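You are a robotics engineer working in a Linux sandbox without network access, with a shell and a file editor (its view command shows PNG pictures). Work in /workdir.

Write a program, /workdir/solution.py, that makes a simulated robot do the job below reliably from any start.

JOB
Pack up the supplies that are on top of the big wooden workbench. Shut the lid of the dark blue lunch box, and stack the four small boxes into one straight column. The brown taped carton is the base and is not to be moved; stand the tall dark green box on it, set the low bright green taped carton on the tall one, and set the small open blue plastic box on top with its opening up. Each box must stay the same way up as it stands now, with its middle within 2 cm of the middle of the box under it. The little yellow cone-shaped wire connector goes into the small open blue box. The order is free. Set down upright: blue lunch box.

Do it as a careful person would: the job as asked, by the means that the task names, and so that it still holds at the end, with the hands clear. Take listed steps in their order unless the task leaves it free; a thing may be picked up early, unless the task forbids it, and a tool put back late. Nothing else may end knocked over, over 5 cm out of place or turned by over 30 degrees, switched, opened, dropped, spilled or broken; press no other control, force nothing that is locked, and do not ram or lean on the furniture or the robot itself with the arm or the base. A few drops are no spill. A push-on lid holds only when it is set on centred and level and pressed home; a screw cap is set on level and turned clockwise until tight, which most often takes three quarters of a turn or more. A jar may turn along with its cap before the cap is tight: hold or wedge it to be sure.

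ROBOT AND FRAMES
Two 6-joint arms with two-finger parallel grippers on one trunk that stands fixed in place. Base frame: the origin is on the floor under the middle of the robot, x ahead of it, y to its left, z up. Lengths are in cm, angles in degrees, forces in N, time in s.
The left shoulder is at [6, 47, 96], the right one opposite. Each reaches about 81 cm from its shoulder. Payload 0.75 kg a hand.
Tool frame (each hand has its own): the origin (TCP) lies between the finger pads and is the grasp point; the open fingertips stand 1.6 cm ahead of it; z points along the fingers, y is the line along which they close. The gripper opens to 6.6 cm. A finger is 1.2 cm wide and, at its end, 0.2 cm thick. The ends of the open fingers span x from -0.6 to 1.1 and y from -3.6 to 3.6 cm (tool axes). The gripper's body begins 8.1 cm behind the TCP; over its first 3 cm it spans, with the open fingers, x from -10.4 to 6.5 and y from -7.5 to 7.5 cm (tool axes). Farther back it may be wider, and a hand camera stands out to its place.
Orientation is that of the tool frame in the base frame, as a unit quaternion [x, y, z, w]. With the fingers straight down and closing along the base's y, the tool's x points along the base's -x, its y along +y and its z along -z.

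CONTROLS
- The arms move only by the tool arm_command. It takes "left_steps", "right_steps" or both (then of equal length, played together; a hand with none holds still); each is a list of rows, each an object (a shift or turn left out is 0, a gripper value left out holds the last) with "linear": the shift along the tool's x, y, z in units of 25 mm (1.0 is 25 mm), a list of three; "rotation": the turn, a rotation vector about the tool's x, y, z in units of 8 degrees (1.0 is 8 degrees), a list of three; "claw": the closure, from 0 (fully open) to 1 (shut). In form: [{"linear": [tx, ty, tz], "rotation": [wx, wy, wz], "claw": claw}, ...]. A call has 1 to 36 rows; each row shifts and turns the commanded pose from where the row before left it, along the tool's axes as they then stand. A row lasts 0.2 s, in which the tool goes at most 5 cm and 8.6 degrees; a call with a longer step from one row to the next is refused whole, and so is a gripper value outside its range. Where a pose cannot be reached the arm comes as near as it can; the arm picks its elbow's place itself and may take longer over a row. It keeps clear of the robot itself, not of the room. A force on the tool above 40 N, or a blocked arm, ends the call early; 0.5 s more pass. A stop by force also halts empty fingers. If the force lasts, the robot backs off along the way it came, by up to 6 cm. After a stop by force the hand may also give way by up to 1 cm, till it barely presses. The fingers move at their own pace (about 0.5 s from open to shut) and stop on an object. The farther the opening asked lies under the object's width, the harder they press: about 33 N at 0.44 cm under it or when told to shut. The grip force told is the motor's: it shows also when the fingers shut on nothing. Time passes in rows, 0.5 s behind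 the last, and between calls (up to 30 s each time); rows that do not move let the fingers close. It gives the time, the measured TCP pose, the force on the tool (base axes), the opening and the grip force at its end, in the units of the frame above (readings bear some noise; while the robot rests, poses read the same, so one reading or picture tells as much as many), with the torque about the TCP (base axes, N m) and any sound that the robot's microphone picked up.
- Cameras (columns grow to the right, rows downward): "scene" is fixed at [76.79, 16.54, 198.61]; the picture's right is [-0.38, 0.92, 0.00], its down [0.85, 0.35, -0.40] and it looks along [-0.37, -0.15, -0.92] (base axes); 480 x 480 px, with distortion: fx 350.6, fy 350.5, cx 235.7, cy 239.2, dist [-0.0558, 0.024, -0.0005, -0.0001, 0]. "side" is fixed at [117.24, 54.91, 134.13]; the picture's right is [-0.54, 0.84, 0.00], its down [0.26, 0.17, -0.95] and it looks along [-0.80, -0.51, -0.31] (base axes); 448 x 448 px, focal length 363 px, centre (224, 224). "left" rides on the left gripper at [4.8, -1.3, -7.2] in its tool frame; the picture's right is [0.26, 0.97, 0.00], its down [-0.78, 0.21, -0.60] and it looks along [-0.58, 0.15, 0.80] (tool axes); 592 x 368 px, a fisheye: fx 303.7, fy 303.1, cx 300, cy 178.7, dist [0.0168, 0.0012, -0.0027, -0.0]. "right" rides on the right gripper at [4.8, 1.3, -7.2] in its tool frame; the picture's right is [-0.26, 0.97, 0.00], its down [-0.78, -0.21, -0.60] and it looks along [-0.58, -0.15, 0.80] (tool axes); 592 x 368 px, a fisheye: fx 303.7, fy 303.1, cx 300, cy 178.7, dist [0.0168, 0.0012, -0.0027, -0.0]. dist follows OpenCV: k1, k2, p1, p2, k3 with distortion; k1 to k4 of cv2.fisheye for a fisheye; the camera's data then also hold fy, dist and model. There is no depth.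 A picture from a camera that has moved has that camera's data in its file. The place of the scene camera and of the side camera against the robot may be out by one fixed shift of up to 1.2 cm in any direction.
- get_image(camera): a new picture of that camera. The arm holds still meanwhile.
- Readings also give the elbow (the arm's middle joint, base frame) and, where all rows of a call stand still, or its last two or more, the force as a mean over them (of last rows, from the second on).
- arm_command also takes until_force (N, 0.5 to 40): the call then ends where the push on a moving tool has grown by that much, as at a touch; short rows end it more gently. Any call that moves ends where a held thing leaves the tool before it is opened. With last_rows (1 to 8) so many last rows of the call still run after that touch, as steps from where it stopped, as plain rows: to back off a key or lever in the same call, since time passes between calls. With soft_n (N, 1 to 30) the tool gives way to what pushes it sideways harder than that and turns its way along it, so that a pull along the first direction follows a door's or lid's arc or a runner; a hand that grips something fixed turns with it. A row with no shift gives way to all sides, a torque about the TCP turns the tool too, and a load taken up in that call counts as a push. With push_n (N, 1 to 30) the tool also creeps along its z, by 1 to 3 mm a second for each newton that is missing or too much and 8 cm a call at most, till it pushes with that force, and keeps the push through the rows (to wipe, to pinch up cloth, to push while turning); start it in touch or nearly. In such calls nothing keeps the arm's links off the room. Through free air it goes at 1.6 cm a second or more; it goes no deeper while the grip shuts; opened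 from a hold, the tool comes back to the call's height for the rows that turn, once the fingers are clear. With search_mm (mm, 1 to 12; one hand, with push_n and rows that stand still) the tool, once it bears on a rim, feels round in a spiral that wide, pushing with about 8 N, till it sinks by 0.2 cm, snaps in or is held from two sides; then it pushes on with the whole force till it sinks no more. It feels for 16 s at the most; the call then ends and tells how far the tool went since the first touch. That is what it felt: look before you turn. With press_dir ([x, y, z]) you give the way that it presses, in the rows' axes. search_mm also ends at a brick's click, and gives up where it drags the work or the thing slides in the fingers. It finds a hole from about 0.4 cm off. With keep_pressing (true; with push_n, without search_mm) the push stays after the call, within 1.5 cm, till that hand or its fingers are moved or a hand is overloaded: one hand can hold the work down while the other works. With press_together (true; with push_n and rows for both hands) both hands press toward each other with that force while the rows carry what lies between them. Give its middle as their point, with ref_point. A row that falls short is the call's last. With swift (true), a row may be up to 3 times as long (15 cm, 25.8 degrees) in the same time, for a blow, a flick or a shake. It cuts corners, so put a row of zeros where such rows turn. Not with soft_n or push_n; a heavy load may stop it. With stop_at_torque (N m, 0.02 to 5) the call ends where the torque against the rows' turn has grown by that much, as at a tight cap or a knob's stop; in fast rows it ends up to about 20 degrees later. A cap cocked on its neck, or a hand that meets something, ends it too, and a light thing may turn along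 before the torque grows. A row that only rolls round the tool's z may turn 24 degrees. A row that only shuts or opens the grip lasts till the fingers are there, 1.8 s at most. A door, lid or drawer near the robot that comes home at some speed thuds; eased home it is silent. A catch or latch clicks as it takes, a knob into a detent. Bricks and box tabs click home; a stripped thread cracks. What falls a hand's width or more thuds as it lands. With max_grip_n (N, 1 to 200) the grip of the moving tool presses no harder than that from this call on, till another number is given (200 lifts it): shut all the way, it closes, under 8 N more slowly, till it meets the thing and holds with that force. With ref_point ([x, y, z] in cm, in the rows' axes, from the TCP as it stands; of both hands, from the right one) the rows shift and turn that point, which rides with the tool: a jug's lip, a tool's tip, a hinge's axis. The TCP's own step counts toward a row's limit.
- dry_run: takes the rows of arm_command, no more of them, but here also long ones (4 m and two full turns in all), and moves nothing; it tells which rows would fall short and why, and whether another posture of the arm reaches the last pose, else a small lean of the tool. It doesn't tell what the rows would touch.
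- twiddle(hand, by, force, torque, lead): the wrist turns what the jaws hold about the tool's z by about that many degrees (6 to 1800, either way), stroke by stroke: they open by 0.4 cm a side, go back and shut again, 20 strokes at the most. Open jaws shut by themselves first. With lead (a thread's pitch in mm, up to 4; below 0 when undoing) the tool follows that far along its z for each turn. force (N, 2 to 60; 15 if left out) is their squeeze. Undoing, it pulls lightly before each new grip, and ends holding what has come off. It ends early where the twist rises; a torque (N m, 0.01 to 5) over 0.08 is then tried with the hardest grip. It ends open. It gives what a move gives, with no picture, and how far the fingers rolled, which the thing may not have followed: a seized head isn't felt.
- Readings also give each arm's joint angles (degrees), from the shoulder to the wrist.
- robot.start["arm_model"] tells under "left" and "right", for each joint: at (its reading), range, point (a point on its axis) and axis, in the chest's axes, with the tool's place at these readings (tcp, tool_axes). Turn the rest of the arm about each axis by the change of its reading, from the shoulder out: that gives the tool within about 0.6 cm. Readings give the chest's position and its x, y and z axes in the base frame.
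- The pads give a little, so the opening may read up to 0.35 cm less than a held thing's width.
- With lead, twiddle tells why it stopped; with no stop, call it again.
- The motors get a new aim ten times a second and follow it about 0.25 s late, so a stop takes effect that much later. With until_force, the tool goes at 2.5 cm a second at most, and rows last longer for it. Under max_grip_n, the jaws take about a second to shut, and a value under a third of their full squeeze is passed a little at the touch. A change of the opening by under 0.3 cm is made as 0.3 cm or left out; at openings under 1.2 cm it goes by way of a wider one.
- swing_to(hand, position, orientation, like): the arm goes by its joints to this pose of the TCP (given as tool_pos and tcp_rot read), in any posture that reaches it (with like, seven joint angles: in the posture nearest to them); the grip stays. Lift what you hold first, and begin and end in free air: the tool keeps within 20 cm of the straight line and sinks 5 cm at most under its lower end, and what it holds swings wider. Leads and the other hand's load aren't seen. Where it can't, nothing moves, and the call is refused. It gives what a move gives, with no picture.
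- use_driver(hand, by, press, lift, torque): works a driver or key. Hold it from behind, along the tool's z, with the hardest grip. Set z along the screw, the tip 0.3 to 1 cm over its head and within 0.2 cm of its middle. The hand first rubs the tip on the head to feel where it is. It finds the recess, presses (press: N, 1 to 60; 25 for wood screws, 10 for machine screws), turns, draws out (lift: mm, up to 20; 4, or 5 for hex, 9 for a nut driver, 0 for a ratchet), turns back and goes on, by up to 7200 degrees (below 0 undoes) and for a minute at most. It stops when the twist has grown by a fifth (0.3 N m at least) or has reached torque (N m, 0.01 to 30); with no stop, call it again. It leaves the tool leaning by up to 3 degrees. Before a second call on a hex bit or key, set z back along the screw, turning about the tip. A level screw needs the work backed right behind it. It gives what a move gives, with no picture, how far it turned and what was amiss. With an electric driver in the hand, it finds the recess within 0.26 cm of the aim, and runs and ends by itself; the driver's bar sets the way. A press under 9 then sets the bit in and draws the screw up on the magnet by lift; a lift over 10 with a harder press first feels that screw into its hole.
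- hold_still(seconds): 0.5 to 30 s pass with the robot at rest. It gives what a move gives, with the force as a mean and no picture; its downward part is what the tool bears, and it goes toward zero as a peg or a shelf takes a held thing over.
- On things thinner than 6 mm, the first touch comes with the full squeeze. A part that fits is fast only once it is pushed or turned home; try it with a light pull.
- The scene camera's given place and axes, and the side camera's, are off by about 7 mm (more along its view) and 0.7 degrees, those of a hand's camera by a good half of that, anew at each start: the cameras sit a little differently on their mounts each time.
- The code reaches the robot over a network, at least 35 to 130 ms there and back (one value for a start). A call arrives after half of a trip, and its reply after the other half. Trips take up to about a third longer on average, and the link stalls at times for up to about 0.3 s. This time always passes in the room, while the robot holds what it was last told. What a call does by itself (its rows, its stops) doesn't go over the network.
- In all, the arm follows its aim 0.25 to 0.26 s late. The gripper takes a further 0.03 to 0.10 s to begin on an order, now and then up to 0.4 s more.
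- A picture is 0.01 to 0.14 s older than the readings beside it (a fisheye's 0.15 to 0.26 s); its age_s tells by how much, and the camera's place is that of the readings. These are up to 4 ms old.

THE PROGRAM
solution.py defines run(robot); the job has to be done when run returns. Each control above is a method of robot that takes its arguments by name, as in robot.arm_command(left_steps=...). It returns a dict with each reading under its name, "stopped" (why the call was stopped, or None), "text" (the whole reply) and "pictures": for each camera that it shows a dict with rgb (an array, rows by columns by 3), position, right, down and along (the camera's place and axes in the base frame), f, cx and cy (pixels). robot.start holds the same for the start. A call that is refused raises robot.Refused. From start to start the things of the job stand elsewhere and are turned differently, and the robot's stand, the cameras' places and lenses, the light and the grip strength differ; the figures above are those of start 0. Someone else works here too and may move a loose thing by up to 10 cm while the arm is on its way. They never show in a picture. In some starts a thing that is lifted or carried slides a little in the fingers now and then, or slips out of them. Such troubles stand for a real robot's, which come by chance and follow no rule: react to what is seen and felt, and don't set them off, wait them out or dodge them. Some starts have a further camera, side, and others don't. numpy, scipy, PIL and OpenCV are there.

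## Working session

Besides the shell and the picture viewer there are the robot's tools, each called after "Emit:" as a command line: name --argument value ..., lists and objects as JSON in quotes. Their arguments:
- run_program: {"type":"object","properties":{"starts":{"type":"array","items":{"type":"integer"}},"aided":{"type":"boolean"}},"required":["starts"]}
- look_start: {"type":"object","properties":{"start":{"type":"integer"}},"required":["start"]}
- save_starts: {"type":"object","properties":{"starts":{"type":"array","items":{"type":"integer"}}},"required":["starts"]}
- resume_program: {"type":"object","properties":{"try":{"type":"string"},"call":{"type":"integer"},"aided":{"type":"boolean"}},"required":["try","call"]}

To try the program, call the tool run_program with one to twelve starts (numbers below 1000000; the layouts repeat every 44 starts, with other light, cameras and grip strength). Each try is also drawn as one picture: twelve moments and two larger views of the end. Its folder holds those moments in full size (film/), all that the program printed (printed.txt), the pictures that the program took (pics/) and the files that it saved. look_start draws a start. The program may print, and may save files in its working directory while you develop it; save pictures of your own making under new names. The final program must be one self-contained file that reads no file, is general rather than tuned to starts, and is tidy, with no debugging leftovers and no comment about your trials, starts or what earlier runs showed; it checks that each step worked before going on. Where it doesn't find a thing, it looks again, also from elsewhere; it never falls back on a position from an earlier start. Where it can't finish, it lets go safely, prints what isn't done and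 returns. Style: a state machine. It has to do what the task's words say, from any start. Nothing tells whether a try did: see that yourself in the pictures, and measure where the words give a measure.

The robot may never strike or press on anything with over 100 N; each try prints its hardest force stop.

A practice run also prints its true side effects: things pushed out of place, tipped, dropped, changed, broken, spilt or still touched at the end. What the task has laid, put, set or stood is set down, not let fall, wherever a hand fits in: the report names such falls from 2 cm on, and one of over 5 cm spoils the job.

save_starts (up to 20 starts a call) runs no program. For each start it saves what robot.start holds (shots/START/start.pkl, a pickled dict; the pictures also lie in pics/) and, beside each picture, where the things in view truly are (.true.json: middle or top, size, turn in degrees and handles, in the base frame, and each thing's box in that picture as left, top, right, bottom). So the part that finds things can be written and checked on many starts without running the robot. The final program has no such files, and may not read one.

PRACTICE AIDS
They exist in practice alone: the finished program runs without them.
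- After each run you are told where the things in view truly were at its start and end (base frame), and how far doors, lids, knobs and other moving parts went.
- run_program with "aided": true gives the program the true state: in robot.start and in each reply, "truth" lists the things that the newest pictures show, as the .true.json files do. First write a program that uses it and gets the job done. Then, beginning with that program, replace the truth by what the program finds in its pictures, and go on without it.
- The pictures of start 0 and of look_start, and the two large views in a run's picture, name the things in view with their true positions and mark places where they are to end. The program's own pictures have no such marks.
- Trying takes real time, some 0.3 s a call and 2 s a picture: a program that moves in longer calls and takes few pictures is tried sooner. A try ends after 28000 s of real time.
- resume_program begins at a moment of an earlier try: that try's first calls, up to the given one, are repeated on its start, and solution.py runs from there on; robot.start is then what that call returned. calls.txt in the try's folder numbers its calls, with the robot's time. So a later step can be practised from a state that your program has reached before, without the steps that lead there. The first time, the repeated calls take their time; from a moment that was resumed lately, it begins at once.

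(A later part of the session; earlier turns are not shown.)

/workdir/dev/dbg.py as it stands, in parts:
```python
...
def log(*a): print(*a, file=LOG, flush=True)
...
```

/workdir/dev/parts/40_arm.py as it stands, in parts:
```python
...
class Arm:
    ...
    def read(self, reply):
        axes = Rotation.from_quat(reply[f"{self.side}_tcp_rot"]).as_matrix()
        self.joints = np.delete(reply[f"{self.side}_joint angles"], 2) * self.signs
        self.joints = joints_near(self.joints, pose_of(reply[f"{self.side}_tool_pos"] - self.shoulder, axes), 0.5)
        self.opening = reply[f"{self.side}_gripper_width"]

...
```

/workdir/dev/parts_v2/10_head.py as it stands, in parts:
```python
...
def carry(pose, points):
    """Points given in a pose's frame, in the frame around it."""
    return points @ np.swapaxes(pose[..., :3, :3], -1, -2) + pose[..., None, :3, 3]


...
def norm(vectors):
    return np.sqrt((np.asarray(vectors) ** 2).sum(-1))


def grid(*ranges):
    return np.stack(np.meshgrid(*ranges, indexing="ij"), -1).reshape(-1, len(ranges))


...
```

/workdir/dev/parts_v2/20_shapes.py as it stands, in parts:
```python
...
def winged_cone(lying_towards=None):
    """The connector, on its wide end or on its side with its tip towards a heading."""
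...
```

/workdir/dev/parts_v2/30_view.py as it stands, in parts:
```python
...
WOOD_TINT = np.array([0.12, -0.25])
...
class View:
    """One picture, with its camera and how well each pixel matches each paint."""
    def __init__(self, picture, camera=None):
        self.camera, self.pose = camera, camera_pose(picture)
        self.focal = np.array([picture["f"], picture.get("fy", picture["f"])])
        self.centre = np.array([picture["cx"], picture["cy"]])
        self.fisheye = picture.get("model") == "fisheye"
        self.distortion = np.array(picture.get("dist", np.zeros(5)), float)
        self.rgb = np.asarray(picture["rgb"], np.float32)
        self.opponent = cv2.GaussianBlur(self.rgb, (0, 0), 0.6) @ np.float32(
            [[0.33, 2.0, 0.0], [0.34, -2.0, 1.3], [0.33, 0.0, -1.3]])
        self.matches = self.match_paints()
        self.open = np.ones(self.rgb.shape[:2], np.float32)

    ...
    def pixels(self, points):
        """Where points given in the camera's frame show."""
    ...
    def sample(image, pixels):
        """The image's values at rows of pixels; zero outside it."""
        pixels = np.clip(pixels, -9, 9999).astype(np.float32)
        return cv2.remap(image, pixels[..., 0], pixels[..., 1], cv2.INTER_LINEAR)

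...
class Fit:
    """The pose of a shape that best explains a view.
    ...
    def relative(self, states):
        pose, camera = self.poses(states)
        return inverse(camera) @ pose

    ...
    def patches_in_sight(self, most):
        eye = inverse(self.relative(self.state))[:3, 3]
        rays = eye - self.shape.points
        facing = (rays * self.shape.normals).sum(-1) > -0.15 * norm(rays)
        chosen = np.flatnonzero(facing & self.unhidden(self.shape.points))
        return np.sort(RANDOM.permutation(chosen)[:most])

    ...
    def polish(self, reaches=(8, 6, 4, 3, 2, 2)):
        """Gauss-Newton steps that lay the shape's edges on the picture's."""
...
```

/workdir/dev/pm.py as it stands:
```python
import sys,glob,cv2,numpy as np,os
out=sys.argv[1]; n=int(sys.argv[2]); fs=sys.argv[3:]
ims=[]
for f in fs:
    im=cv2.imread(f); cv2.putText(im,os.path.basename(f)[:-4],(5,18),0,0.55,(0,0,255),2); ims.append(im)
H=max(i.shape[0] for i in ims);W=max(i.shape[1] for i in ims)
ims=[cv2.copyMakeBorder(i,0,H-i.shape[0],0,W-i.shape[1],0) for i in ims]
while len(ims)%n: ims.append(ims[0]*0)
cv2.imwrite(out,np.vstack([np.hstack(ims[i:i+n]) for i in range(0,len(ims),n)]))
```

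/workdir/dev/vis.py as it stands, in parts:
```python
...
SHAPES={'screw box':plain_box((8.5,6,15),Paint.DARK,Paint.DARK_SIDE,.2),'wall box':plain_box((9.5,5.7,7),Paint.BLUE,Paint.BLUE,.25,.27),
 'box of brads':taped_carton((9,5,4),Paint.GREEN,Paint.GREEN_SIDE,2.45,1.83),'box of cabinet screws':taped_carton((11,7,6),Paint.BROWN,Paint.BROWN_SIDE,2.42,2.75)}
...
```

```bash
cd /workdir/dev; grep "fit \|watch\|touched\|!!!\|=====\|sight" ../runs/023_start20/log.txt | cut -c1-210 | sed -n '/===== STACK/,$p' | head -120
```

```text
===== STACK cpu 27
    fit [11.  7.  6.] #128 f0.65 s0.85 o0.65 x1.8 pose [52.6   1.42 93.  ] yaw-111.9 lean0.0 cam [-0.05 -0.93 -0.33 -0.42 -0.56  1.69]
    sight left brown carton OK err [-0.31  0.11 -0.14 -0.24 -1.44  1.77 -1.67 -0.73 -0.08] rel [ -5.97 -14.65  19.52] truth [53.8, 2.9, 93.0] yaw -112.0 tilt 0
    fit [ 8.5  6.  15. ] #129 f0.91 s0.79 o0.95 x0.8 pose [ 48.05  -1.68 106.85] yaw64.8 lean4.1 cam [0. 0. 0. 0. 0. 0.]
    watch off [-4.63 -2.95  3.43] lean 3.6 d25 el26 ERR prior [-0.26  0.31  0.24] seen [-0.03 -0.04  0.05] fused [-0.19 -0.04  0.13] tilt 4
    fit [ 8.5  6.  15. ] #133 f0.98 s0.72 o0.84 x3.4 pose [ 53.22   0.12 102.83] yaw59.6 lean1.4 cam [0. 0. 0. 0. 0. 0.]
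    watch off [ 0.62 -1.29 -0.67] lean 1.4 d29 el31 ERR prior [-0.25  0.08  0.14] seen [ 1.22 -0.31 -2.07] fused [ 1.22 -0.31 -2.07] tilt 0
    fit [ 8.5  6.  15. ] #139 f0.99 s0.76 o0.73 x1.1 pose [ 52.48   1.46 105.76] yaw62.0 lean0.3 cam [0. 0. 0. 0. 0. 0.]
    fit [ 8.5  6.  15. ] #139 f0.97 s0.76 o0.70 x0.7 pose [ 52.22   1.75 105.78] yaw55.8 lean2.0 cam [0. 0. 0. 0. 0. 0.]
    watch off [ 0.08 -0.15  2.11] lean 0.4 d26 el28 ERR prior [ 1.17 -0.25 -1.99] seen [ 1.09 -0.26 -1.14] fused [ 1.37 -0.26 -1.29] tilt 1
    == touched at -1.4 above goal ()
    fit [ 8.5  6.  15. ] #148 f0.98 s0.64 o0.83 x1.7 pose [ 52.53   1.6  100.81] yaw61.8 lean1.4 cam [0. 0. 0. 0. 0. 0.]
    watch off [-0.24  0.35 -2.52] lean 1.1 d28 el37 ERR prior [ 1.43 -0.2  -1.39] seen [ 1.09 -0.2  -2.69] fused [ 0.85 -0.2  -2.52] tilt 0
    fit [ 8.5  6.  15. ] #154 f0.98 s0.77 o0.72 x2.3 pose [ 52.65   1.46 107.04] yaw59.6 lean0.5 cam [0. 0. 0. 0. 0. 0.]
    fit [ 8.5  6.  15. ] #154 f0.96 s0.77 o0.65 x3.1 pose [ 52.73   0.57 107.31] yaw94.7 lean7.3 cam [0. 0. 0. 0. 0. 0.]
    watch off [0.06 0.04 3.54] lean 0.5 d25 el25 ERR prior [ 0.76 -0.18 -2.44] seen [ 0.79 -0.14 -0.66] fused [ 0.79 -0.14 -0.66] tilt 1
    == touched at -0.8 above goal ()
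    fit [ 8.5  6.  15. ] #159 f0.98 s0.65 o0.75 x2.5 pose [ 53.04   0.73 100.91] yaw60.6 lean2.4 cam [0. 0. 0. 0. 0. 0.]
    fit [ 8.5  6.  15. ] #159 f0.98 s0.64 o0.61 x1.4 pose [ 53.45   0.17 100.78] yaw65.7 lean2.2 cam [0. 0. 0. 0. 0. 0.]
    watch off [-0.12 -0.12 -2.07] lean 1.3 d28 el35 ERR prior [ 0.84 -0.   -0.82] seen [ 1.44 -0.23 -2.59] fused [ 0.64 -0.24 -2.07] tilt 0
    fit [ 8.5  6.  15. ] #166 f0.88 s0.79 o0.71 x3.3 pose [ 52.29   2.35 107.61] yaw64.3 lean0.8 cam [0. 0. 0. 0. 0. 0.]
    fit [ 8.5  6.  15. ] #166 f0.95 s0.78 o0.64 x3.4 pose [ 52.76   0.44 106.95] yaw99.4 lean8.2 cam [0. 0. 0. 0. 0. 0.]
    watch off [-0.3   0.94  4.11] lean 0.8 d24 el25 ERR prior [ 0.58 -0.25 -2.03] seen [-0.31  0.17  0.31] fused [-0.31  0.17  0.31] tilt 1
    fit [ 8.5  6.  15. ] #172 f0.99 s0.74 o0.83 x3.2 pose [ 53.4    0.03 103.01] yaw59.0 lean1.5 cam [0. 0. 0. 0. 0. 0.]
    watch off [-0.09 -0.49  0.21] lean 1.2 d27 el31 ERR prior [-0.32  0.09  0.18] seen [ 1.13 -0.25 -1.79] fused [-0.13 -0.27 -1.09] tilt 0
    fit [ 8.5  6.  15. ] #177 f0.99 s0.75 o0.74 x2.0 pose [ 53.75   0.29 104.91] yaw62.2 lean1.2 cam [0. 0. 0. 0. 0. 0.]
    fit [ 8.5  6.  15. ] #177 f0.98 s0.75 o0.64 x0.9 pose [ 53.39   0.69 104.96] yaw56.0 lean4.2 cam [0. 0. 0. 0. 0. 0.]
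    watch off [ 0.58 -0.55  1.85] lean 0.9 d27 el27 ERR prior [-0.25 -0.2  -1.  ] seen [ 1.25 -0.19 -1.19] fused [ 0.45 -0.19 -0.75] tilt 1
    fit [ 8.5  6.  15. ] #181 f0.98 s0.73 o0.75 x1.6 pose [ 53.15   0.89 104.29] yaw61.6 lean4.4 cam [0. 0. 0. 0. 0. 0.]
    fit [ 8.5  6.  15. ] #181 f0.98 s0.75 o0.70 x0.6 pose [ 53.     1.05 104.32] yaw61.1 lean6.4 cam [0. 0. 0. 0. 0. 0.]
    watch off [ 0.22 -0.18  1.05] lean 2.0 d27 el29 ERR prior [ 0.51 -0.25 -0.78] seen [ 1.11 -0.19 -1.41] fused [ 0.64 -0.19 -1.15] tilt 0
    == touched at -1.1 above goal ()
    fit [ 8.5  6.  15. ] #186 f0.99 s0.68 o0.76 x1.2 pose [ 53.01   1.09 101.56] yaw60.5 lean1.5 cam [0. 0. 0. 0. 0. 0.]
    fit [ 8.5  6.  15. ] #186 f0.99 s0.68 o0.76 x0.4 pose [ 53.01   1.08 101.56] yaw60.4 lean1.5 cam [0. 0. 0. 0. 0. 0.]
    watch off [ 0.15 -0.07 -1.7 ] lean 1.3 d28 el34 ERR prior [ 0.62 -0.15 -1.2 ] seen [ 0.88 -0.16 -2.04] fused [ 0.51 -0.16 -1.8 ] tilt 1
!!!! the tall dark green box does not settle on its place
===== RECOVER cpu 50
    == touched at -3.5 above goal (7,)
===== SURVEY cpu 50
===== PLAN cpu 51
===== ALIGN cpu 51
    fit [9.5 5.7 7. ] #215 f0.96 s1.00 o1.00 x1.5 pose [59.08 37.4  93.5 ] yaw-1.8 lean0.0 cam [-1.09 -0.24  0.61  0.68 -0.95 -2.85]
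    sight left open blue box OK err [-0.19 -0.18 -0.26 -0.78  0.16  2.94 -1.03  0.14  0.28] rel [-18.33   6.    21.42] truth [60.1, 38.3, 93.5] yaw 0.0 tilt 0
    fit [ 8.5  6.  15. ] #219 f0.87 s1.00 o0.98 x2.0 pose [ 60.01 -10.01  97.5 ] yaw0.3 lean0.0 cam [-1.57 -0.61  0.96  1.15 -3.58  0.02]
    sight right tall dark green box OK err [ 0.04 -0.3  -0.35 -1.94 -2.64  0.45 -2.4  -0.8  -0.18] rel [-21.14  -8.2   18.38] truth [60.8, -8.6, 97.5] yaw 0.0 tilt 0
===== PLAN cpu 52
===== PICK cpu 52
    fit [ 8.5  6.  15. ] #227 f0.95 s1.00 o0.69 x2.3 pose [ 60.01 -10.01  97.5 ] yaw1.2 lean0.0 cam [ 0.15  0.39  1.1  -0.26 -1.09 -1.43]
    sight right tall dark green box OK err [ 0.06 -0.73 -0.6  -3.4  -1.79  1.57 -2.39  0.12  0.18] rel [-12.62   1.18   9.26] truth [60.8, -8.6, 97.5] yaw 0.0 tilt 0
    fit [ 8.5  6.  15. ] #233 f1.00 s0.69 o0.96 x2.6 pose [ 60.   -10.01  97.5 ] yaw1.2 lean0.0 cam [-0.06 -0.45 -1.71 -0.4   1.87  0.19]
    sight right tall dark green box OK err [-0.28 -0.32  0.17 -2.27 -2.78  1.26 -2.45 -0.14 -0.18] rel [-9.34  0.83  4.81] truth [60.8, -8.6, 97.5] yaw 0.0 tilt 0
    fit [ 8.5  6.  15. ] #237 f1.00 s0.51 o0.98 x0.2 pose [ 60.   -10.01  97.5 ] yaw1.3 lean0.0 cam [ 0.01 -0.02  0.01 -0.02 -0.13 -0.14]
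    sight right tall dark green box OK err [-0.29 -0.32  0.13 -2.34 -2.62  1.27 -2.46 -0.11 -0.24] rel [-7.76  0.16  6.89] truth [60.8, -8.6, 97.5] yaw 0.0 tilt 0
    fit [ 8.5  6.  15. ] #239 f1.00 s0.52 o0.96 x0.1 pose [ 60.   -10.01  97.5 ] yaw1.3 lean0.0 cam [-0.02  0.    0.   -0.01 -0.04  0.06]
    sight right tall dark green box OK err [-0.27 -0.32  0.13 -2.39 -2.64  1.29 -2.47 -0.13 -0.25] rel [-7.85  0.03  6.66] truth [60.8, -8.6, 97.5] yaw 0.0 tilt 0
===== STACK cpu 55
    fit [11.  7.  6.] #252 f0.72 s0.82 o0.77 x1.8 pose [52.6   1.43 93.  ] yaw-112.4 lean0.0 cam [-0.03 -1.24 -0.54 -0.52 -0.74  0.93]
    sight left brown carton OK err [-0.3   0.22 -0.23 -0.26 -1.15  1.99 -1.5  -0.77 -0.04] rel [ -2.75 -16.    19.5 ] truth [53.8, 2.9, 93.0] yaw -112.0 tilt 0
    fit [ 8.5  6.  15. ] #253 f0.90 s0.79 o0.84 x0.7 pose [ 47.74  -1.34 107.86] yaw71.8 lean0.8 cam [0. 0. 0. 0. 0. 0.]
    watch off [-4.81 -2.81  4.33] lean 0.5 d24 el25 ERR prior [ 0.01  0.33 -0.17] seen [0.   0.06 0.06] fused [0.06 0.06 0.03] tilt 1
    fit [ 8.5  6.  15. ] #258 f0.95 s0.77 o0.96 x2.3 pose [ 52.39   1.35 103.18] yaw67.4 lean0.8 cam [0. 0. 0. 0. 0. 0.]
    watch off [-0.21 -0.08 -0.32] lean 0.8 d27 el32 ERR prior [0.18 0.22 0.11] seen [-0.08  0.1  -1.72] fused [-0.08  0.1  -1.72] tilt 0
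!!!! the right hand meets nothing under it
===== RECOVER cpu 59
    == touched at -3.5 above goal (7,)
===== SURVEY cpu 59
===== PLAN cpu 60
===== ALIGN cpu 60
    fit [9.5 5.7 7. ] #293 f0.96 s1.00 o1.00 x1.3 pose [59.08 37.4  93.5 ] yaw-1.4 lean0.0 cam [-1.11 -0.34  0.59  0.62 -0.94 -2.47]
    sight left open blue box OK err [-0.17 -0.18 -0.25 -0.67  0.06  2.57 -1.07 -0.02  0.26] rel [-18.21   6.    21.23] truth [60.1, 38.3, 93.5] yaw 0.0 tilt 0
    fit [ 8.5  6.  15. ] #300 f0.90 s1.00 o0.98 x1.6 pose [ 60.01 -10.01  97.5 ] yaw0.5 lean0.0 cam [-1.05 -0.4   1.03  0.65 -2.86 -1.3 ]
    sight right tall dark green box OK err [-0.   -0.31 -0.41 -1.93 -1.67  0.95 -1.79 -0.2   0.14] rel [-18.2   -6.88  21.22] truth [60.8, -8.7, 97.5] yaw 1.0 tilt 0
===== PLAN cpu 61
===== PICK cpu 61
    fit [ 8.5  6.  15. ] #311 f0.94 s1.00 o0.98 x2.1 pose [ 60.02 -10.01  97.5 ] yaw0.3 lean0.0 cam [-0.35 -0.01 -0.56  0.14 -0.96  0.46]
    sight right tall dark green box OK err [ 0.12  0.   -0.25 -2.42 -3.    0.9  -2.46 -0.52 -0.24] rel [-11.7   -1.91   9.26] truth [60.8, -8.7, 97.5] yaw 1.0 tilt 0
    fit [ 8.5  6.  15. ] #314 f1.00 s0.62 o0.97 x0.6 pose [ 60.02 -10.01  97.5 ] yaw0.4 lean0.0 cam [ 0.2  -0.05  0.03 -0.08 -0.4  -0.39]
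    sight right tall dark green box OK err [ 0.09 -0.05 -0.44 -2.69 -2.54  0.95 -2.35 -0.43 -0.47] rel [-8.8   0.14  6.39] truth [60.8, -8.7, 97.5] yaw 1.0 tilt 0
    fit [ 8.5  6.  15. ] #318 f1.00 s0.63 o0.94 x0.5 pose [ 60.02 -10.01  97.5 ] yaw0.6 lean0.0 cam [-0.01 -0.01 -0.02 -0.12 -0.23 -0.22]
    sight right tall dark green box OK err [ 0.09 -0.05 -0.51 -2.9  -2.25  0.99 -2.39 -0.36 -0.61] rel [-7.78 -0.04  5.87] truth [60.8, -8.7, 97.5] yaw 1.0 tilt 0
===== STACK cpu 63
    fit [11.  7.  6.] #332 f0.71 s0.82 o0.73 x1.5 pose [52.6   1.44 93.  ] yaw-112.8 lean0.0 cam [-0.1  -1.07 -0.43 -0.32 -0.72  0.45]
    sight left brown carton OK err [-0.31  0.17 -0.22 -0.18 -1.04  2.07 -1.53 -0.79  0.02] rel [ -2.91 -15.99  19.48] truth [53.8, 2.9, 93.0] yaw -112.0 tilt 0
    fit [ 8.5  6.  15. ] #333 f0.95 s0.81 o0.80 x1.6 pose [ 48.56  -2.36 106.38] yaw71.4 lean2.4 cam [0. 0. 0. 0. 0. 0.]
    fit [ 8.5  6.  15. ] #333 f0.90 s0.80 o0.80 x0.4 pose [ 47.76  -1.71 107.48] yaw70.8 lean2.4 cam [0. 0. 0. 0. 0. 0.]
    watch off [-4.51 -3.29  3.21] lean 2.4 d25 el26 ERR prior [-0.04  0.5  -0.34] seen [ 0.95  0.16 -1.02] fused [ 0.26  0.15 -0.69] tilt 2
    fit [ 8.5  6.  15. ] #337 f0.88 s0.82 o0.71 x1.0 pose [ 52.02   1.67 105.64] yaw67.1 lean0.6 cam [0. 0. 0. 0. 0. 0.]
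    fit [ 8.5  6.  15. ] #337 f0.93 s0.82 o0.64 x3.4 pose [ 52.64   0.45 104.46] yaw104.5 lean13.1 cam [0. 0. 0. 0. 0. 0.]
    watch off [-0.21 -0.01  1.89] lean 0.5 d26 el28 ERR prior [ 0.39  0.22 -0.53] seen [-0.2   0.15  0.04] fused [ 0.25  0.15 -0.21] tilt 0
    == touched at -0.3 above goal ()
    fit [ 8.5  6.  15. ] #340 f1.00 s0.73 o0.88 x2.4 pose [ 52.55   1.39 101.39] yaw66.1 lean0.9 cam [0. 0. 0. 0. 0. 0.]
    watch off [-0.05 -0.04 -2.11] lean 0.9 d29 el35 ERR prior [ 0.24  0.21 -0.29] seen [-0.19  0.19 -2.11] fused [-0.19  0.19 -2.11] tilt 0
    fit [ 8.5  6.  15. ] #351 f0.98 s0.80 o0.71 x2.3 pose [ 53.42   0.59 105.81] yaw64.8 lean5.6 cam [0. 0. 0. 0. 0. 0.]
    fit [ 8.5  6.  15. ] #351 f0.95 s0.81 o0.56 x3.7 pose [ 53.61  -0.09 106.27] yaw107.7 lean8.8 cam [0. 0. 0. 0. 0. 0.]
    watch off [ 0.68 -0.75  2.4 ] lean 2.8 d27 el26 ERR prior [-0.07  0.14 -2.11] seen [ 0.76 -0.02 -1.19] fused [ 0.59 -0.02 -1.1 ] tilt 0
    fit [ 8.5  6.  15. ] #356 f0.99 s0.79 o0.72 x0.9 pose [ 52.83   1.15 104.97] yaw66.5 lean2.6 cam [0. 0. 0. 0. 0. 0.]
    fit [ 8.5  6.  15. ] #356 f0.99 s0.80 o0.73 x0.3 pose [ 52.76   1.2  104.97] yaw66.0 lean3.1 cam [0. 0. 0. 0. 0. 0.]
    watch off [ 0.03 -0.15  1.55] lean 1.4 d27 el28 ERR prior [ 0.55 -0.08 -1.09] seen [ 0.85 -0.07 -1.13] fused [ 0.69 -0.07 -1.05] tilt 2
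    == touched at -1.0 above goal ()
    fit [ 8.5  6.  15. ] #361 f0.95 s0.79 o0.61 x1.1 pose [ 52.44   1.89 102.  ] yaw67.3 lean0.8 cam [0. 0. 0. 0. 0. 0.]
    fit [ 8.5  6.  15. ] #361 f0.98 s0.74 o0.77 x1.1 pose [ 53.38   1.08 101.7 ] yaw76.0 lean5.0 cam [0. 0. 0. 0. 0. 0.]
    watch off [ 0.77 -0.36 -1.8 ] lean 5.0 d29 el33 ERR prior [ 0.61  0.01 -1.07] seen [ 1.31 -0.04 -1.9 ] fused [ 1.31 -0.04 -1.9 ] tilt 2
    fit [ 8.5  6.  15. ] #369 f0.92 s0.82 o0.66 x2.8 pose [ 51.38   3.11 105.86] yaw68.6 lean2.5 cam [0. 0. 0. 0. 0. 0.]
    fit [ 8.5  6.  15. ] #369 f0.99 s0.80 o0.63 x1.4 pose [ 52.06   2.13 105.54] yaw60.0 lean12.4 cam [0. 0. 0. 0. 0. 0.]
    watch off [-0.54  0.7   2.04] lean 12.4 d26 el28 ERR prior [ 1.4  -0.14 -1.7 ] seen [ 0.63  0.05 -1.26] fused [ 0.63  0.05 -1.26] tilt 3
    fit [ 8.5  6.  15. ] #377 f0.95 s0.87 o0.85 x3.6 pose [ 52.14   1.9  106.82] yaw68.6 lean6.6 cam [0. 0. 0. 0. 0. 0.]
    watch off [ 0.32 -0.06  2.82] lean 2.0 d26 el26 ERR prior [ 0.38  0.05 -1.45] seen [-0.47  0.24  0.42] fused [ 0.47  0.24 -0.08] tilt 9
    == touched at 0.4 above goal ()
    fit [ 8.5  6.  15. ] #383 f0.98 s0.81 o0.68 x1.9 pose [ 52.57   1.1  102.98] yaw63.8 lean2.2 cam [0. 0. 0. 0. 0. 0.]
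    fit [ 8.5  6.  15. ] #383 f0.89 s0.86 o0.62 x0.9 pose [ 51.95   1.92 104.33] yaw69.3 lean6.4 cam [0. 0. 0. 0. 0. 0.]
    watch off [-0.29 -0.16 -0.34] lean 1.5 d27 el32 ERR prior [ 0.46  0.28 -0.12] seen [ 0.57 -0.01 -1.02] fused [ 0.27 -0.01 -0.84] tilt 7
    fit [ 8.5  6.  15. ] #386 f0.85 s1.00 o0.31 x1.6 pose [ 51.3    1.91 103.86] yaw65.8 lean0.2 cam [0. 0. 0. 0. 0. 0.]
    fit [ 8.5  6.  15. ] #386 f0.89 s1.00 o0.48 x2.3 pose [ 50.37   1.62 103.12] yaw84.2 lean7.3 cam [0. 0. 0. 0. 0. 0.]
    watch off [-2.23  0.18 -0.38] lean 7.3 d26 el34 ERR prior [1.37 1.2  0.  ] seen [-0.39  0.31 -0.38] fused [-0.39  0.31 -0.38] tilt 0
===== SURVEY cpu 87
===== PLAN cpu 87
===== CHECK cpu 87
    fit [ 8.5  6.  15. ] #399 f0.92 s1.00 o0.82 x1.6 pose [ 50.37   1.6  103.5 ] yaw85.1 lean0.0 cam [ 0.1   0.69  0.01  0.2   0.39 -0.58]
    sight left tall dark green box OK err [-0.3   0.12 -0.15 -0.68 -0.63  2.73 -1.22 -0.1   0.12] rel [14.06 15.79  8.72] truth [51.7, 2.6, 103.5] yaw 89.0 tilt 0
    fit [11.  7.  6.] #400 f0.66 s0.58 o0.73 x0.9 pose [52.42  1.98 92.98] yaw-113.9 lean0.1 cam [0. 0. 0. 0. 0. 0.]
```

```bash
cd /workdir/dev; R=../runs/023_start20; python3 pm.py a.png 3 $R/fit129.jpg $R/fit133.jpg $R/fit139.jpg $R/fit148.jpg $R/fit166.jpg $R/fit186.jpg $R/fit258.jpg $R/fit340.jpg $R/fit386.jpg; ls $R/*.jpg | tail -50 | tr '\n' ' '; grep -B1 FAIL $R/log.txt | cut -c1-150
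```

```text
../runs/023_start20/fit468.jpg ../runs/023_start20/fit476.jpg ../runs/023_start20/fit479.jpg ../runs/023_start20/fit483.jpg ../runs/023_start20/fit485.jpg ../runs/023_start20/fit500.jpg ../runs/023_start20/fit501.jpg ../runs/023_start20/fit503.jpg ../runs/023_start20/fit506.jpg ../runs/023_start20/fit509.jpg ../runs/023_start20/fit515.jpg ../runs/023_start20/fit518.jpg ../runs/023_start20/fit522.jpg ../runs/023_start20/fit530.jpg ../runs/023_start20/fit531.jpg ../runs/023_start20/fit541.jpg ../runs/023_start20/fit547.jpg ../runs/023_start20/fit552.jpg ../runs/023_start20/fit558.jpg ../runs/023_start20/fit566.jpg ../runs/023_start20/fit570.jpg ../runs/023_start20/fit582.jpg ../runs/023_start20/fit583.jpg ../runs/023_start20/fit589.jpg ../runs/023_start20/fit593.jpg ../runs/023_start20/fit599.jpg ../runs/023_start20/fit602.jpg ../runs/023_start20/fit608.jpg ../runs/023_start20/fit609.jpg ../runs/023_start20/fit613.jpg ../runs/023_start20/fit614.jpg ../runs/023_start20/fit621.jpg ../runs/023_start20/fit626.jpg ../runs/023_start20/fit630.jpg ../runs/023_start20/fit659.jpg ../runs/023_start20/fit660.jpg ../runs/023_start20/fit664.jpg ../runs/023_start20/fit665.jpg ../runs/023_start20/fit669.jpg ../runs/023_start20/fit677.jpg ../runs/023_start20/fit681.jpg ../runs/023_start20/fit691.jpg ../runs/023_start20/fit692.jpg ../runs/023_start20/fit696.jpg ../runs/023_start20/fit701.jpg ../runs/023_start20/fit704.jpg ../runs/023_start20/fit710.jpg ../runs/023_start20/fit711.jpg ../runs/023_start20/fit715.jpg ../runs/023_start20/fit716.jpg     fit [9. 5. 4.] #91 f0.14 s1.00 o0.11 x1.3 pose [61.19 12.9  92.  ] yaw-1.6 lean0.0 cam [ 0.12 -0.49 -0.05 -0.57 -0.09  0.01]
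    sight left bright green carton FAIL err [-0.44  0.22 -0.74 -1.01 -0.19  2.63 -1.15 -0.42  0.1 ] rel [-4.55  0.19  6.38] truth [56.8, 18.3, 92.0] y
--
    fit [ 8.5  6.  15. ] #416 f0.17 s0.58 o0.94 x0.6 pose [ 50.38   1.61 103.5 ] yaw-93.0 lean0.0 cam [ 0.06 -0.06 -0.11  0.02  0.68  0.19]
    sight left tall dark green box FAIL err [-0.5   0.07 -0.07 -0.23 -0.45  2.42 -0.89 -0.31  0.3 ] rel [-8.94  0.03  5.44] truth [51.7, 2.6, 103.5] y
--
    fit [ 8.5  6.  15. ] #449 f0.16 s0.60 o0.97 x0.4 pose [ 50.39   1.62 103.5 ] yaw-92.1 lean0.0 cam [ 0.06 -0.1  -0.14  0.04  0.22  0.23]
    sight left tall dark green box FAIL err [-0.19 -0.01 -0.07 -0.58 -0.5   2.03 -1.2  -0.47  0.11] rel [-9.1  -0.    5.82] truth [51.7, 2.6, 103.5] y
```

View /workdir/dev/a.png

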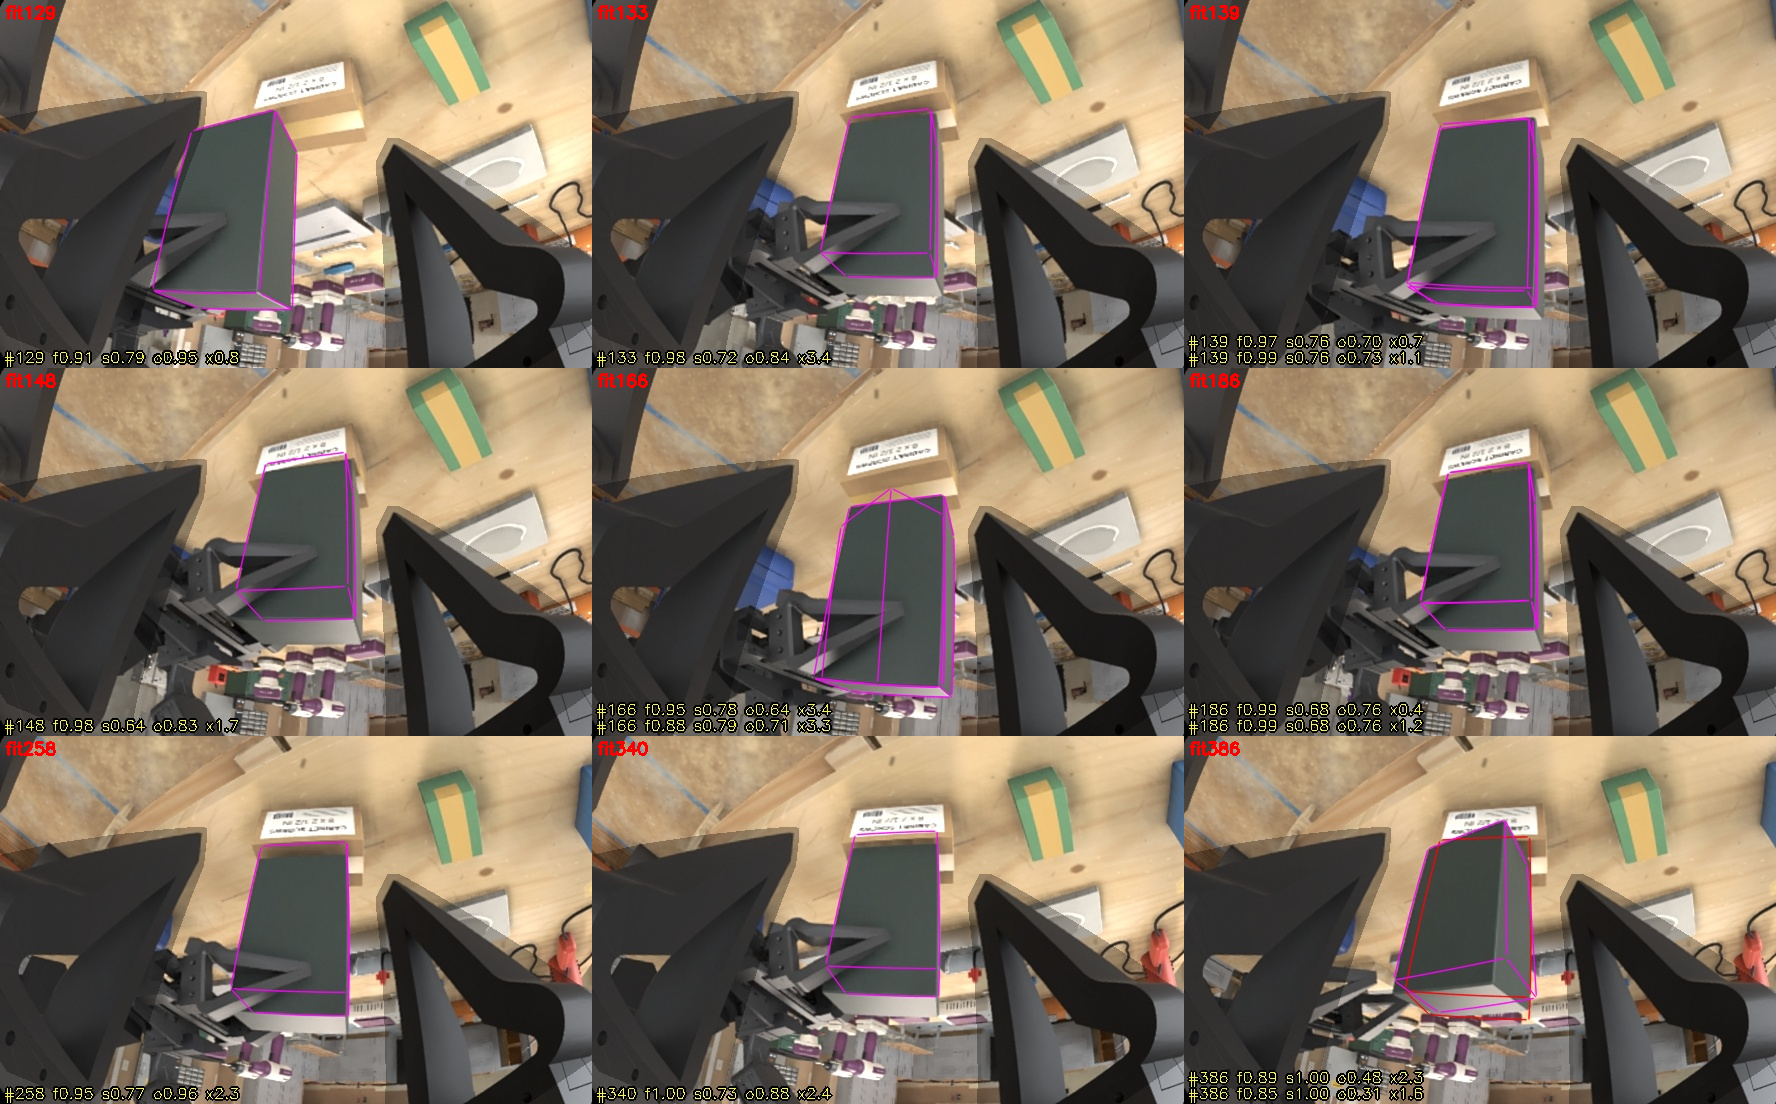

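```bash
cd /workdir/dev; R=../runs/023_start20; S=../runs/023_start36; grep -B6 "does not show where" $S/log.txt | cut -c1-200; grep -B1 "pile" $R/log.txt | cut -c1-150 | head -30;  python3 pm.py a.png 3 $R/fit416.jpg $R/fit449.jpg $R/fit608.jpg $R/fit609.jpg $R/fit613.jpg $R/fit614.jpg $S/fit$(grep -B3 "does not show where" $S/log.txt | grep -o "#[0-9]* pic" | tail -1 | tr -dc 0-9).jpg
```

```text
  #152 pic left
    fit [11.  7.  6.] #152 f0.80 s1.00 o0.76 x0.9 pose [56.88 -0.09 93.  ] yaw-15.6 lean0.0 cam [-0.09  0.23  0.11 -0.07  0.21  0.52]
    sight left brown carton OK err [-0.13  0.07 -0.1  -0.46 -1.43 -2.03 -1.   -0.34  0.09] rel [-18.22   7.07  15.12] truth [57.5, 0.8, 93.0] yaw 165.0 tilt 0
  #153 pic left
    fit [ 8.5  6.  15. ] #153 f0.44 s0.75 o0.85 x2.5 pose [ 54.64  -3.49 108.65] yaw27.4 lean5.3 cam [0. 0. 0. 0. 0. 0.]
    fit [ 8.5  6.  15. ] #153 f0.47 s0.72 o0.52 x2.7 pose [ 53.77  -3.73 108.68] yaw56.3 lean17.9 cam [0. 0. 0. 0. 0. 0.]
!!!! the tall dark green box does not show where it should be
    follow miss [-0.27 -0.1   0.24 -0.24 -0.21 -0.66] dq [ 0.04 -0.33 -0.21 -0.46  0.31  0.49] moved [-55.1 -24.7   0.3  -4.1  36.7   2.7]
    == pile tall dark green box [-2.1  -0.33  0.  ] truth [51.7, 2.6, 103.5] yaw 89.0 tilt 0
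--
    follow miss [-0.28 -0.13  0.21 -0.24 -0.23 -0.53] dq [-0.13 -0.38 -0.12 -0.34  0.25  0.23] moved [-54.8 -25.4  -1.   -3.3  38.7   3.7]
    == pile tall dark green box [-2.16 -0.32  0.  ] truth [51.7, 2.6, 103.5] yaw 89.0 tilt 0
--
    follow miss [-0.21  0.04  0.12 -0.18 -0.21 -0.29] dq [ 0.29 -0.4   0.08 -0.36  0.09  0.42] moved [-54.7 -18.8 -17.6  -4.1  56.5   4.3]
    == pile tall dark green box [-2.18 -0.33  0.  ] truth [51.7, 2.6, 103.5] yaw 89.0 tilt 0
--
    follow miss [-0.13 -0.06 -0.02 -0.09 -0.07 -0.26] dq [-0.07 -0.27  0.26 -0.14 -0.07  0.13] moved [-55.4 -24.4   1.9  -3.7  32.5   2.8]
    == pile tall dark green box [ 2.13 -0.7   0.  ] truth [54.0, 3.0, 103.4] yaw 68.0 tilt 0
    == pile bright green carton [-1.82  1.17  0.  ] truth [54.0, 3.3, 112.9] yaw -52.0 tilt 0
    == pile open blue box [-0.08  0.1   0.  ] truth [53.9, 3.5, 118.4] yaw -50.0 tilt 0
--
    follow miss [-0.27 -0.06  0.05 -0.06  0.34 -0.49] dq [-0.   -0.16 -0.08 -0.3   0.58  0.34] moved [-54.6 -29.8  10.9  -3.5  27.1   3.1]
    == pile tall dark green box [0.21 0.21 0.  ] truth [54.0, 3.0, 103.5] yaw 68.0 tilt 0
    == pile bright green carton [0.05 0.34 0.  ] truth [54.0, 3.3, 112.9] yaw -52.0 tilt 0
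--
    follow miss [-0.11 -0.03 -0.   -0.03  0.12 -0.37] dq [ 0.07 -0.09  0.03 -0.22  0.19  0.35] moved [-55.5 -23.6   1.2  -3.1  32.8   2.5]
    == pile tall dark green box [0.18 0.2  0.  ] truth [54.0, 3.0, 103.4] yaw 68.0 tilt 0
    == pile bright green carton [0.19 0.29 0.  ] truth [54.0, 3.3, 112.9] yaw -52.0 tilt 0
    == pile open blue box [0.09 0.37 0.  ] truth [54.1, 3.8, 118.4] yaw -50.0 tilt 0
```

View /workdir/dev/a.png

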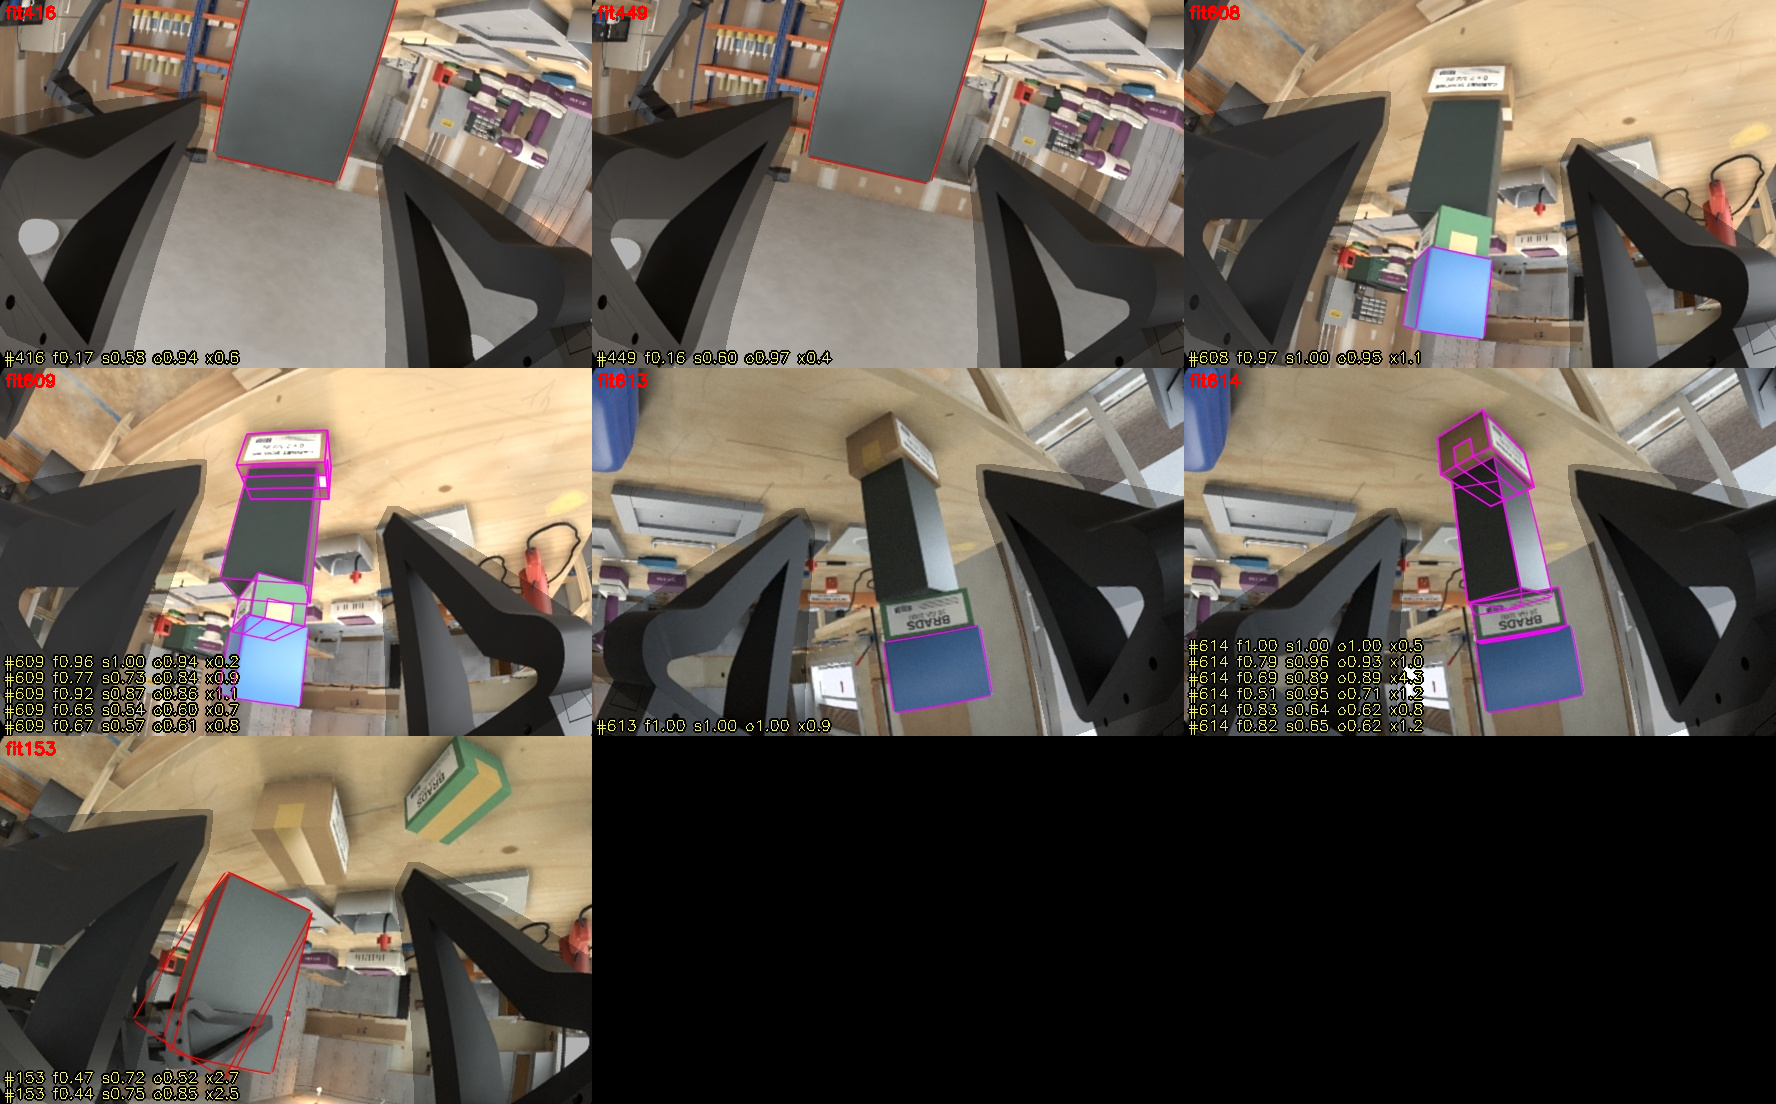

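```bash
cd /workdir/dev; cat g1.py | head -40; ls ../runs/*/fit*.pkl | cut -d/ -f3 | uniq -c; du -sh ../runs; df -h /workdir | tail -1
```

```text
from vis import *
np.set_printoptions(linewidth=200,suppress=True,precision=2)
def load(f):
    d=json.load(open(f[:-4]+'.json')); d['rgb']=cv2.imread(f)[...,::-1]; return d
if __name__=='__main__':
  fs=sorted(glob.glob('../runs/012_start0/pics/*scene.png')); print(json.load(open(fs[0][:-4]+'.json')))
  ims=[]
  for f,x in ((fs[1],53.66),(fs[-1],55.6)):
    v=View(load(f))
    for a in (0,45,80,105):
        ft=Fit(v,lunch_box(a),pose_of((x,-37.5,92.15)),[.7,.7,0,0,0,5]).search(8,120).polish((3,2,2)); print(f[-13:],a,ft.pose[:3,3],'%.2f %.2f'%(ft.fill,ft.outline)); ims.append(crop(ft,250,str(a)))
  cv2.imwrite('a.png',tile(ims,4)[...,::-1])
      1 008_start38
      8 009_start38
      7 010_start38
     10 011_start27
      3 012_start0
     42 013_start25
      2 014_start25
      4 014_start7
     35 015_start0
     34 015_start7
     64 017_start0
    162 017_start26
     65 017_start28
     46 017_start7
      8 019_start5
      8 020_start5
      6 021_start5
      6 022_start5
    181 023_start20
     63 023_start36
     73 023_start41
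     95 023_start5
1.4G	../runs
/dev/vda        252G  3.0G   79G   4% /
```

```bash
cd /workdir/dev; cat > h0.py <<'E'
from vis import *
import re
np.set_printoptions(linewidth=200,suppress=True,precision=2)
BYSIZE={tuple(s.size):s for s in SHAPES.values()}; BYSIZE[(2.4,1.5,2.4)]=winged_cone()
def load(f):
    d=pickle.load(open(f,'rb')); sh=BYSIZE.get(tuple(d['size']))
    if sh is None: return None
    v=d['view']; P=d['pose']
    view=View(dict(position=P[:3,3],right=P[:3,0],down=P[:3,1],along=P[:3,2],f=v['focal'][0],fy=v['focal'][1],cx=v['centre'][0],cy=v['centre'][1],model='fisheye',dist=v['distortion'],rgb=d['rgb']))
    view.open=d['open'].astype(np.float32)
    fit=Fit(view,sh,d['guess'],np.zeros(6),pivot=d['pivot'],blocks=d['blocks'],balls=d['balls']); fit.doubt=d['doubt']; fit.state=np.zeros(len(d['state'])); fit.covariance=np.eye(len(fit.state)); fit.old=d['state']; fit.file=f
    return fit
def files(size=None,runs='*'):
    import os
    idx=pickle.load(open('idx.pkl','rb')) if os.path.exists('idx.pkl') else {}
    fs=sorted(f for f in glob.glob(f'../runs/{runs}/fit*.pkl') if f[8:11]>='013')
    for f in fs:
        if f not in idx: idx[f]=tuple(pickle.load(open(f,'rb'))['size'])
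    pickle.dump(idx,open('idx.pkl','wb'))
    return [f for f in fs if size is None or idx[f]==size]
def name(f): return f[8:].replace('_start','s').replace('/fit','#')[:-4]
E
cat > h1.py <<'E'
from h0 import *
import matplotlib; matplotlib.use('Agg'); import matplotlib.pyplot as plt
src=open('parts/30_view.py').read()
def ratios(view):
    logs=np.log(cv2.GaussianBlur(view.rgb,(0,0),1.0)+4); red,blue,light=logs[...,0]-logs[...,1],logs[...,2]-logs[...,1],logs[...,1]; tint,level=WOOD_TINT,5.; ok=0
    for reach in (.09,.05,.04):
        wood=(np.abs(red-tint[0])<reach)&(np.abs(blue-tint[1])<reach+.02)&(light>4.6)
        if wood.mean()>.03: tint,level=np.median([red[wood],blue[wood]],axis=1),np.median(light[wood]); ok+=1
    return np.dstack([red+WOOD_TINT[0]-tint[0],blue+WOOD_TINT[1]-tint[1],light-level]).astype(np.float32),ok
rows=[]
for f in files((8.5,6,15)):
    ft=load(f); ft.state=ft.old; ft.polish((2,))
    if ft.outline<.85: continue
    im,ok=ratios(ft.view); rel=ft.relative(ft.state); ch=ft.patches_in_sight(None); P=carry(rel,ft.shape.points[ch]); N=ft.shape.normals[ch]; uv=ft.view.pixels(P)
    vis=(ft.view.sample(ft.view.open,uv[None])[0]>.99)&(-(N@rel[:3,:3].T*P).sum(-1)/norm(P)>.12); c=ft.view.sample(im,uv[None])[0]
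    for n in np.unique(N,axis=0):
        k=vis&(N@n>.9)
        if k.sum()>20: rows.append([*np.median(c[k],0),n[2],ok])
r=np.array(rows); fig,ax=plt.subplots(1,3,figsize=(16,5.5))
for a,(i,j) in zip(ax,((0,1),(2,0),(2,1))): a.scatter(r[:,i],r[:,j],c=np.where(r[:,4]<3,'r',np.where(r[:,3]>.5,'g','b')),s=9); a.grid(); a.set_xlabel('red blue light'.split()[i]); a.set_ylabel('red blue light'.split()[j])
plt.tight_layout(); plt.savefig('a.png',dpi=90)
E
python3 h1.py
```

```text
Traceback (most recent call last):
  File "/workdir/dev/h1.py", line 2, in <module>
    import matplotlib; matplotlib.use('Agg'); import matplotlib.pyplot as plt
    ^^^^^^^^^^^^^^^^^
ModuleNotFoundError: No module named 'matplotlib'
```

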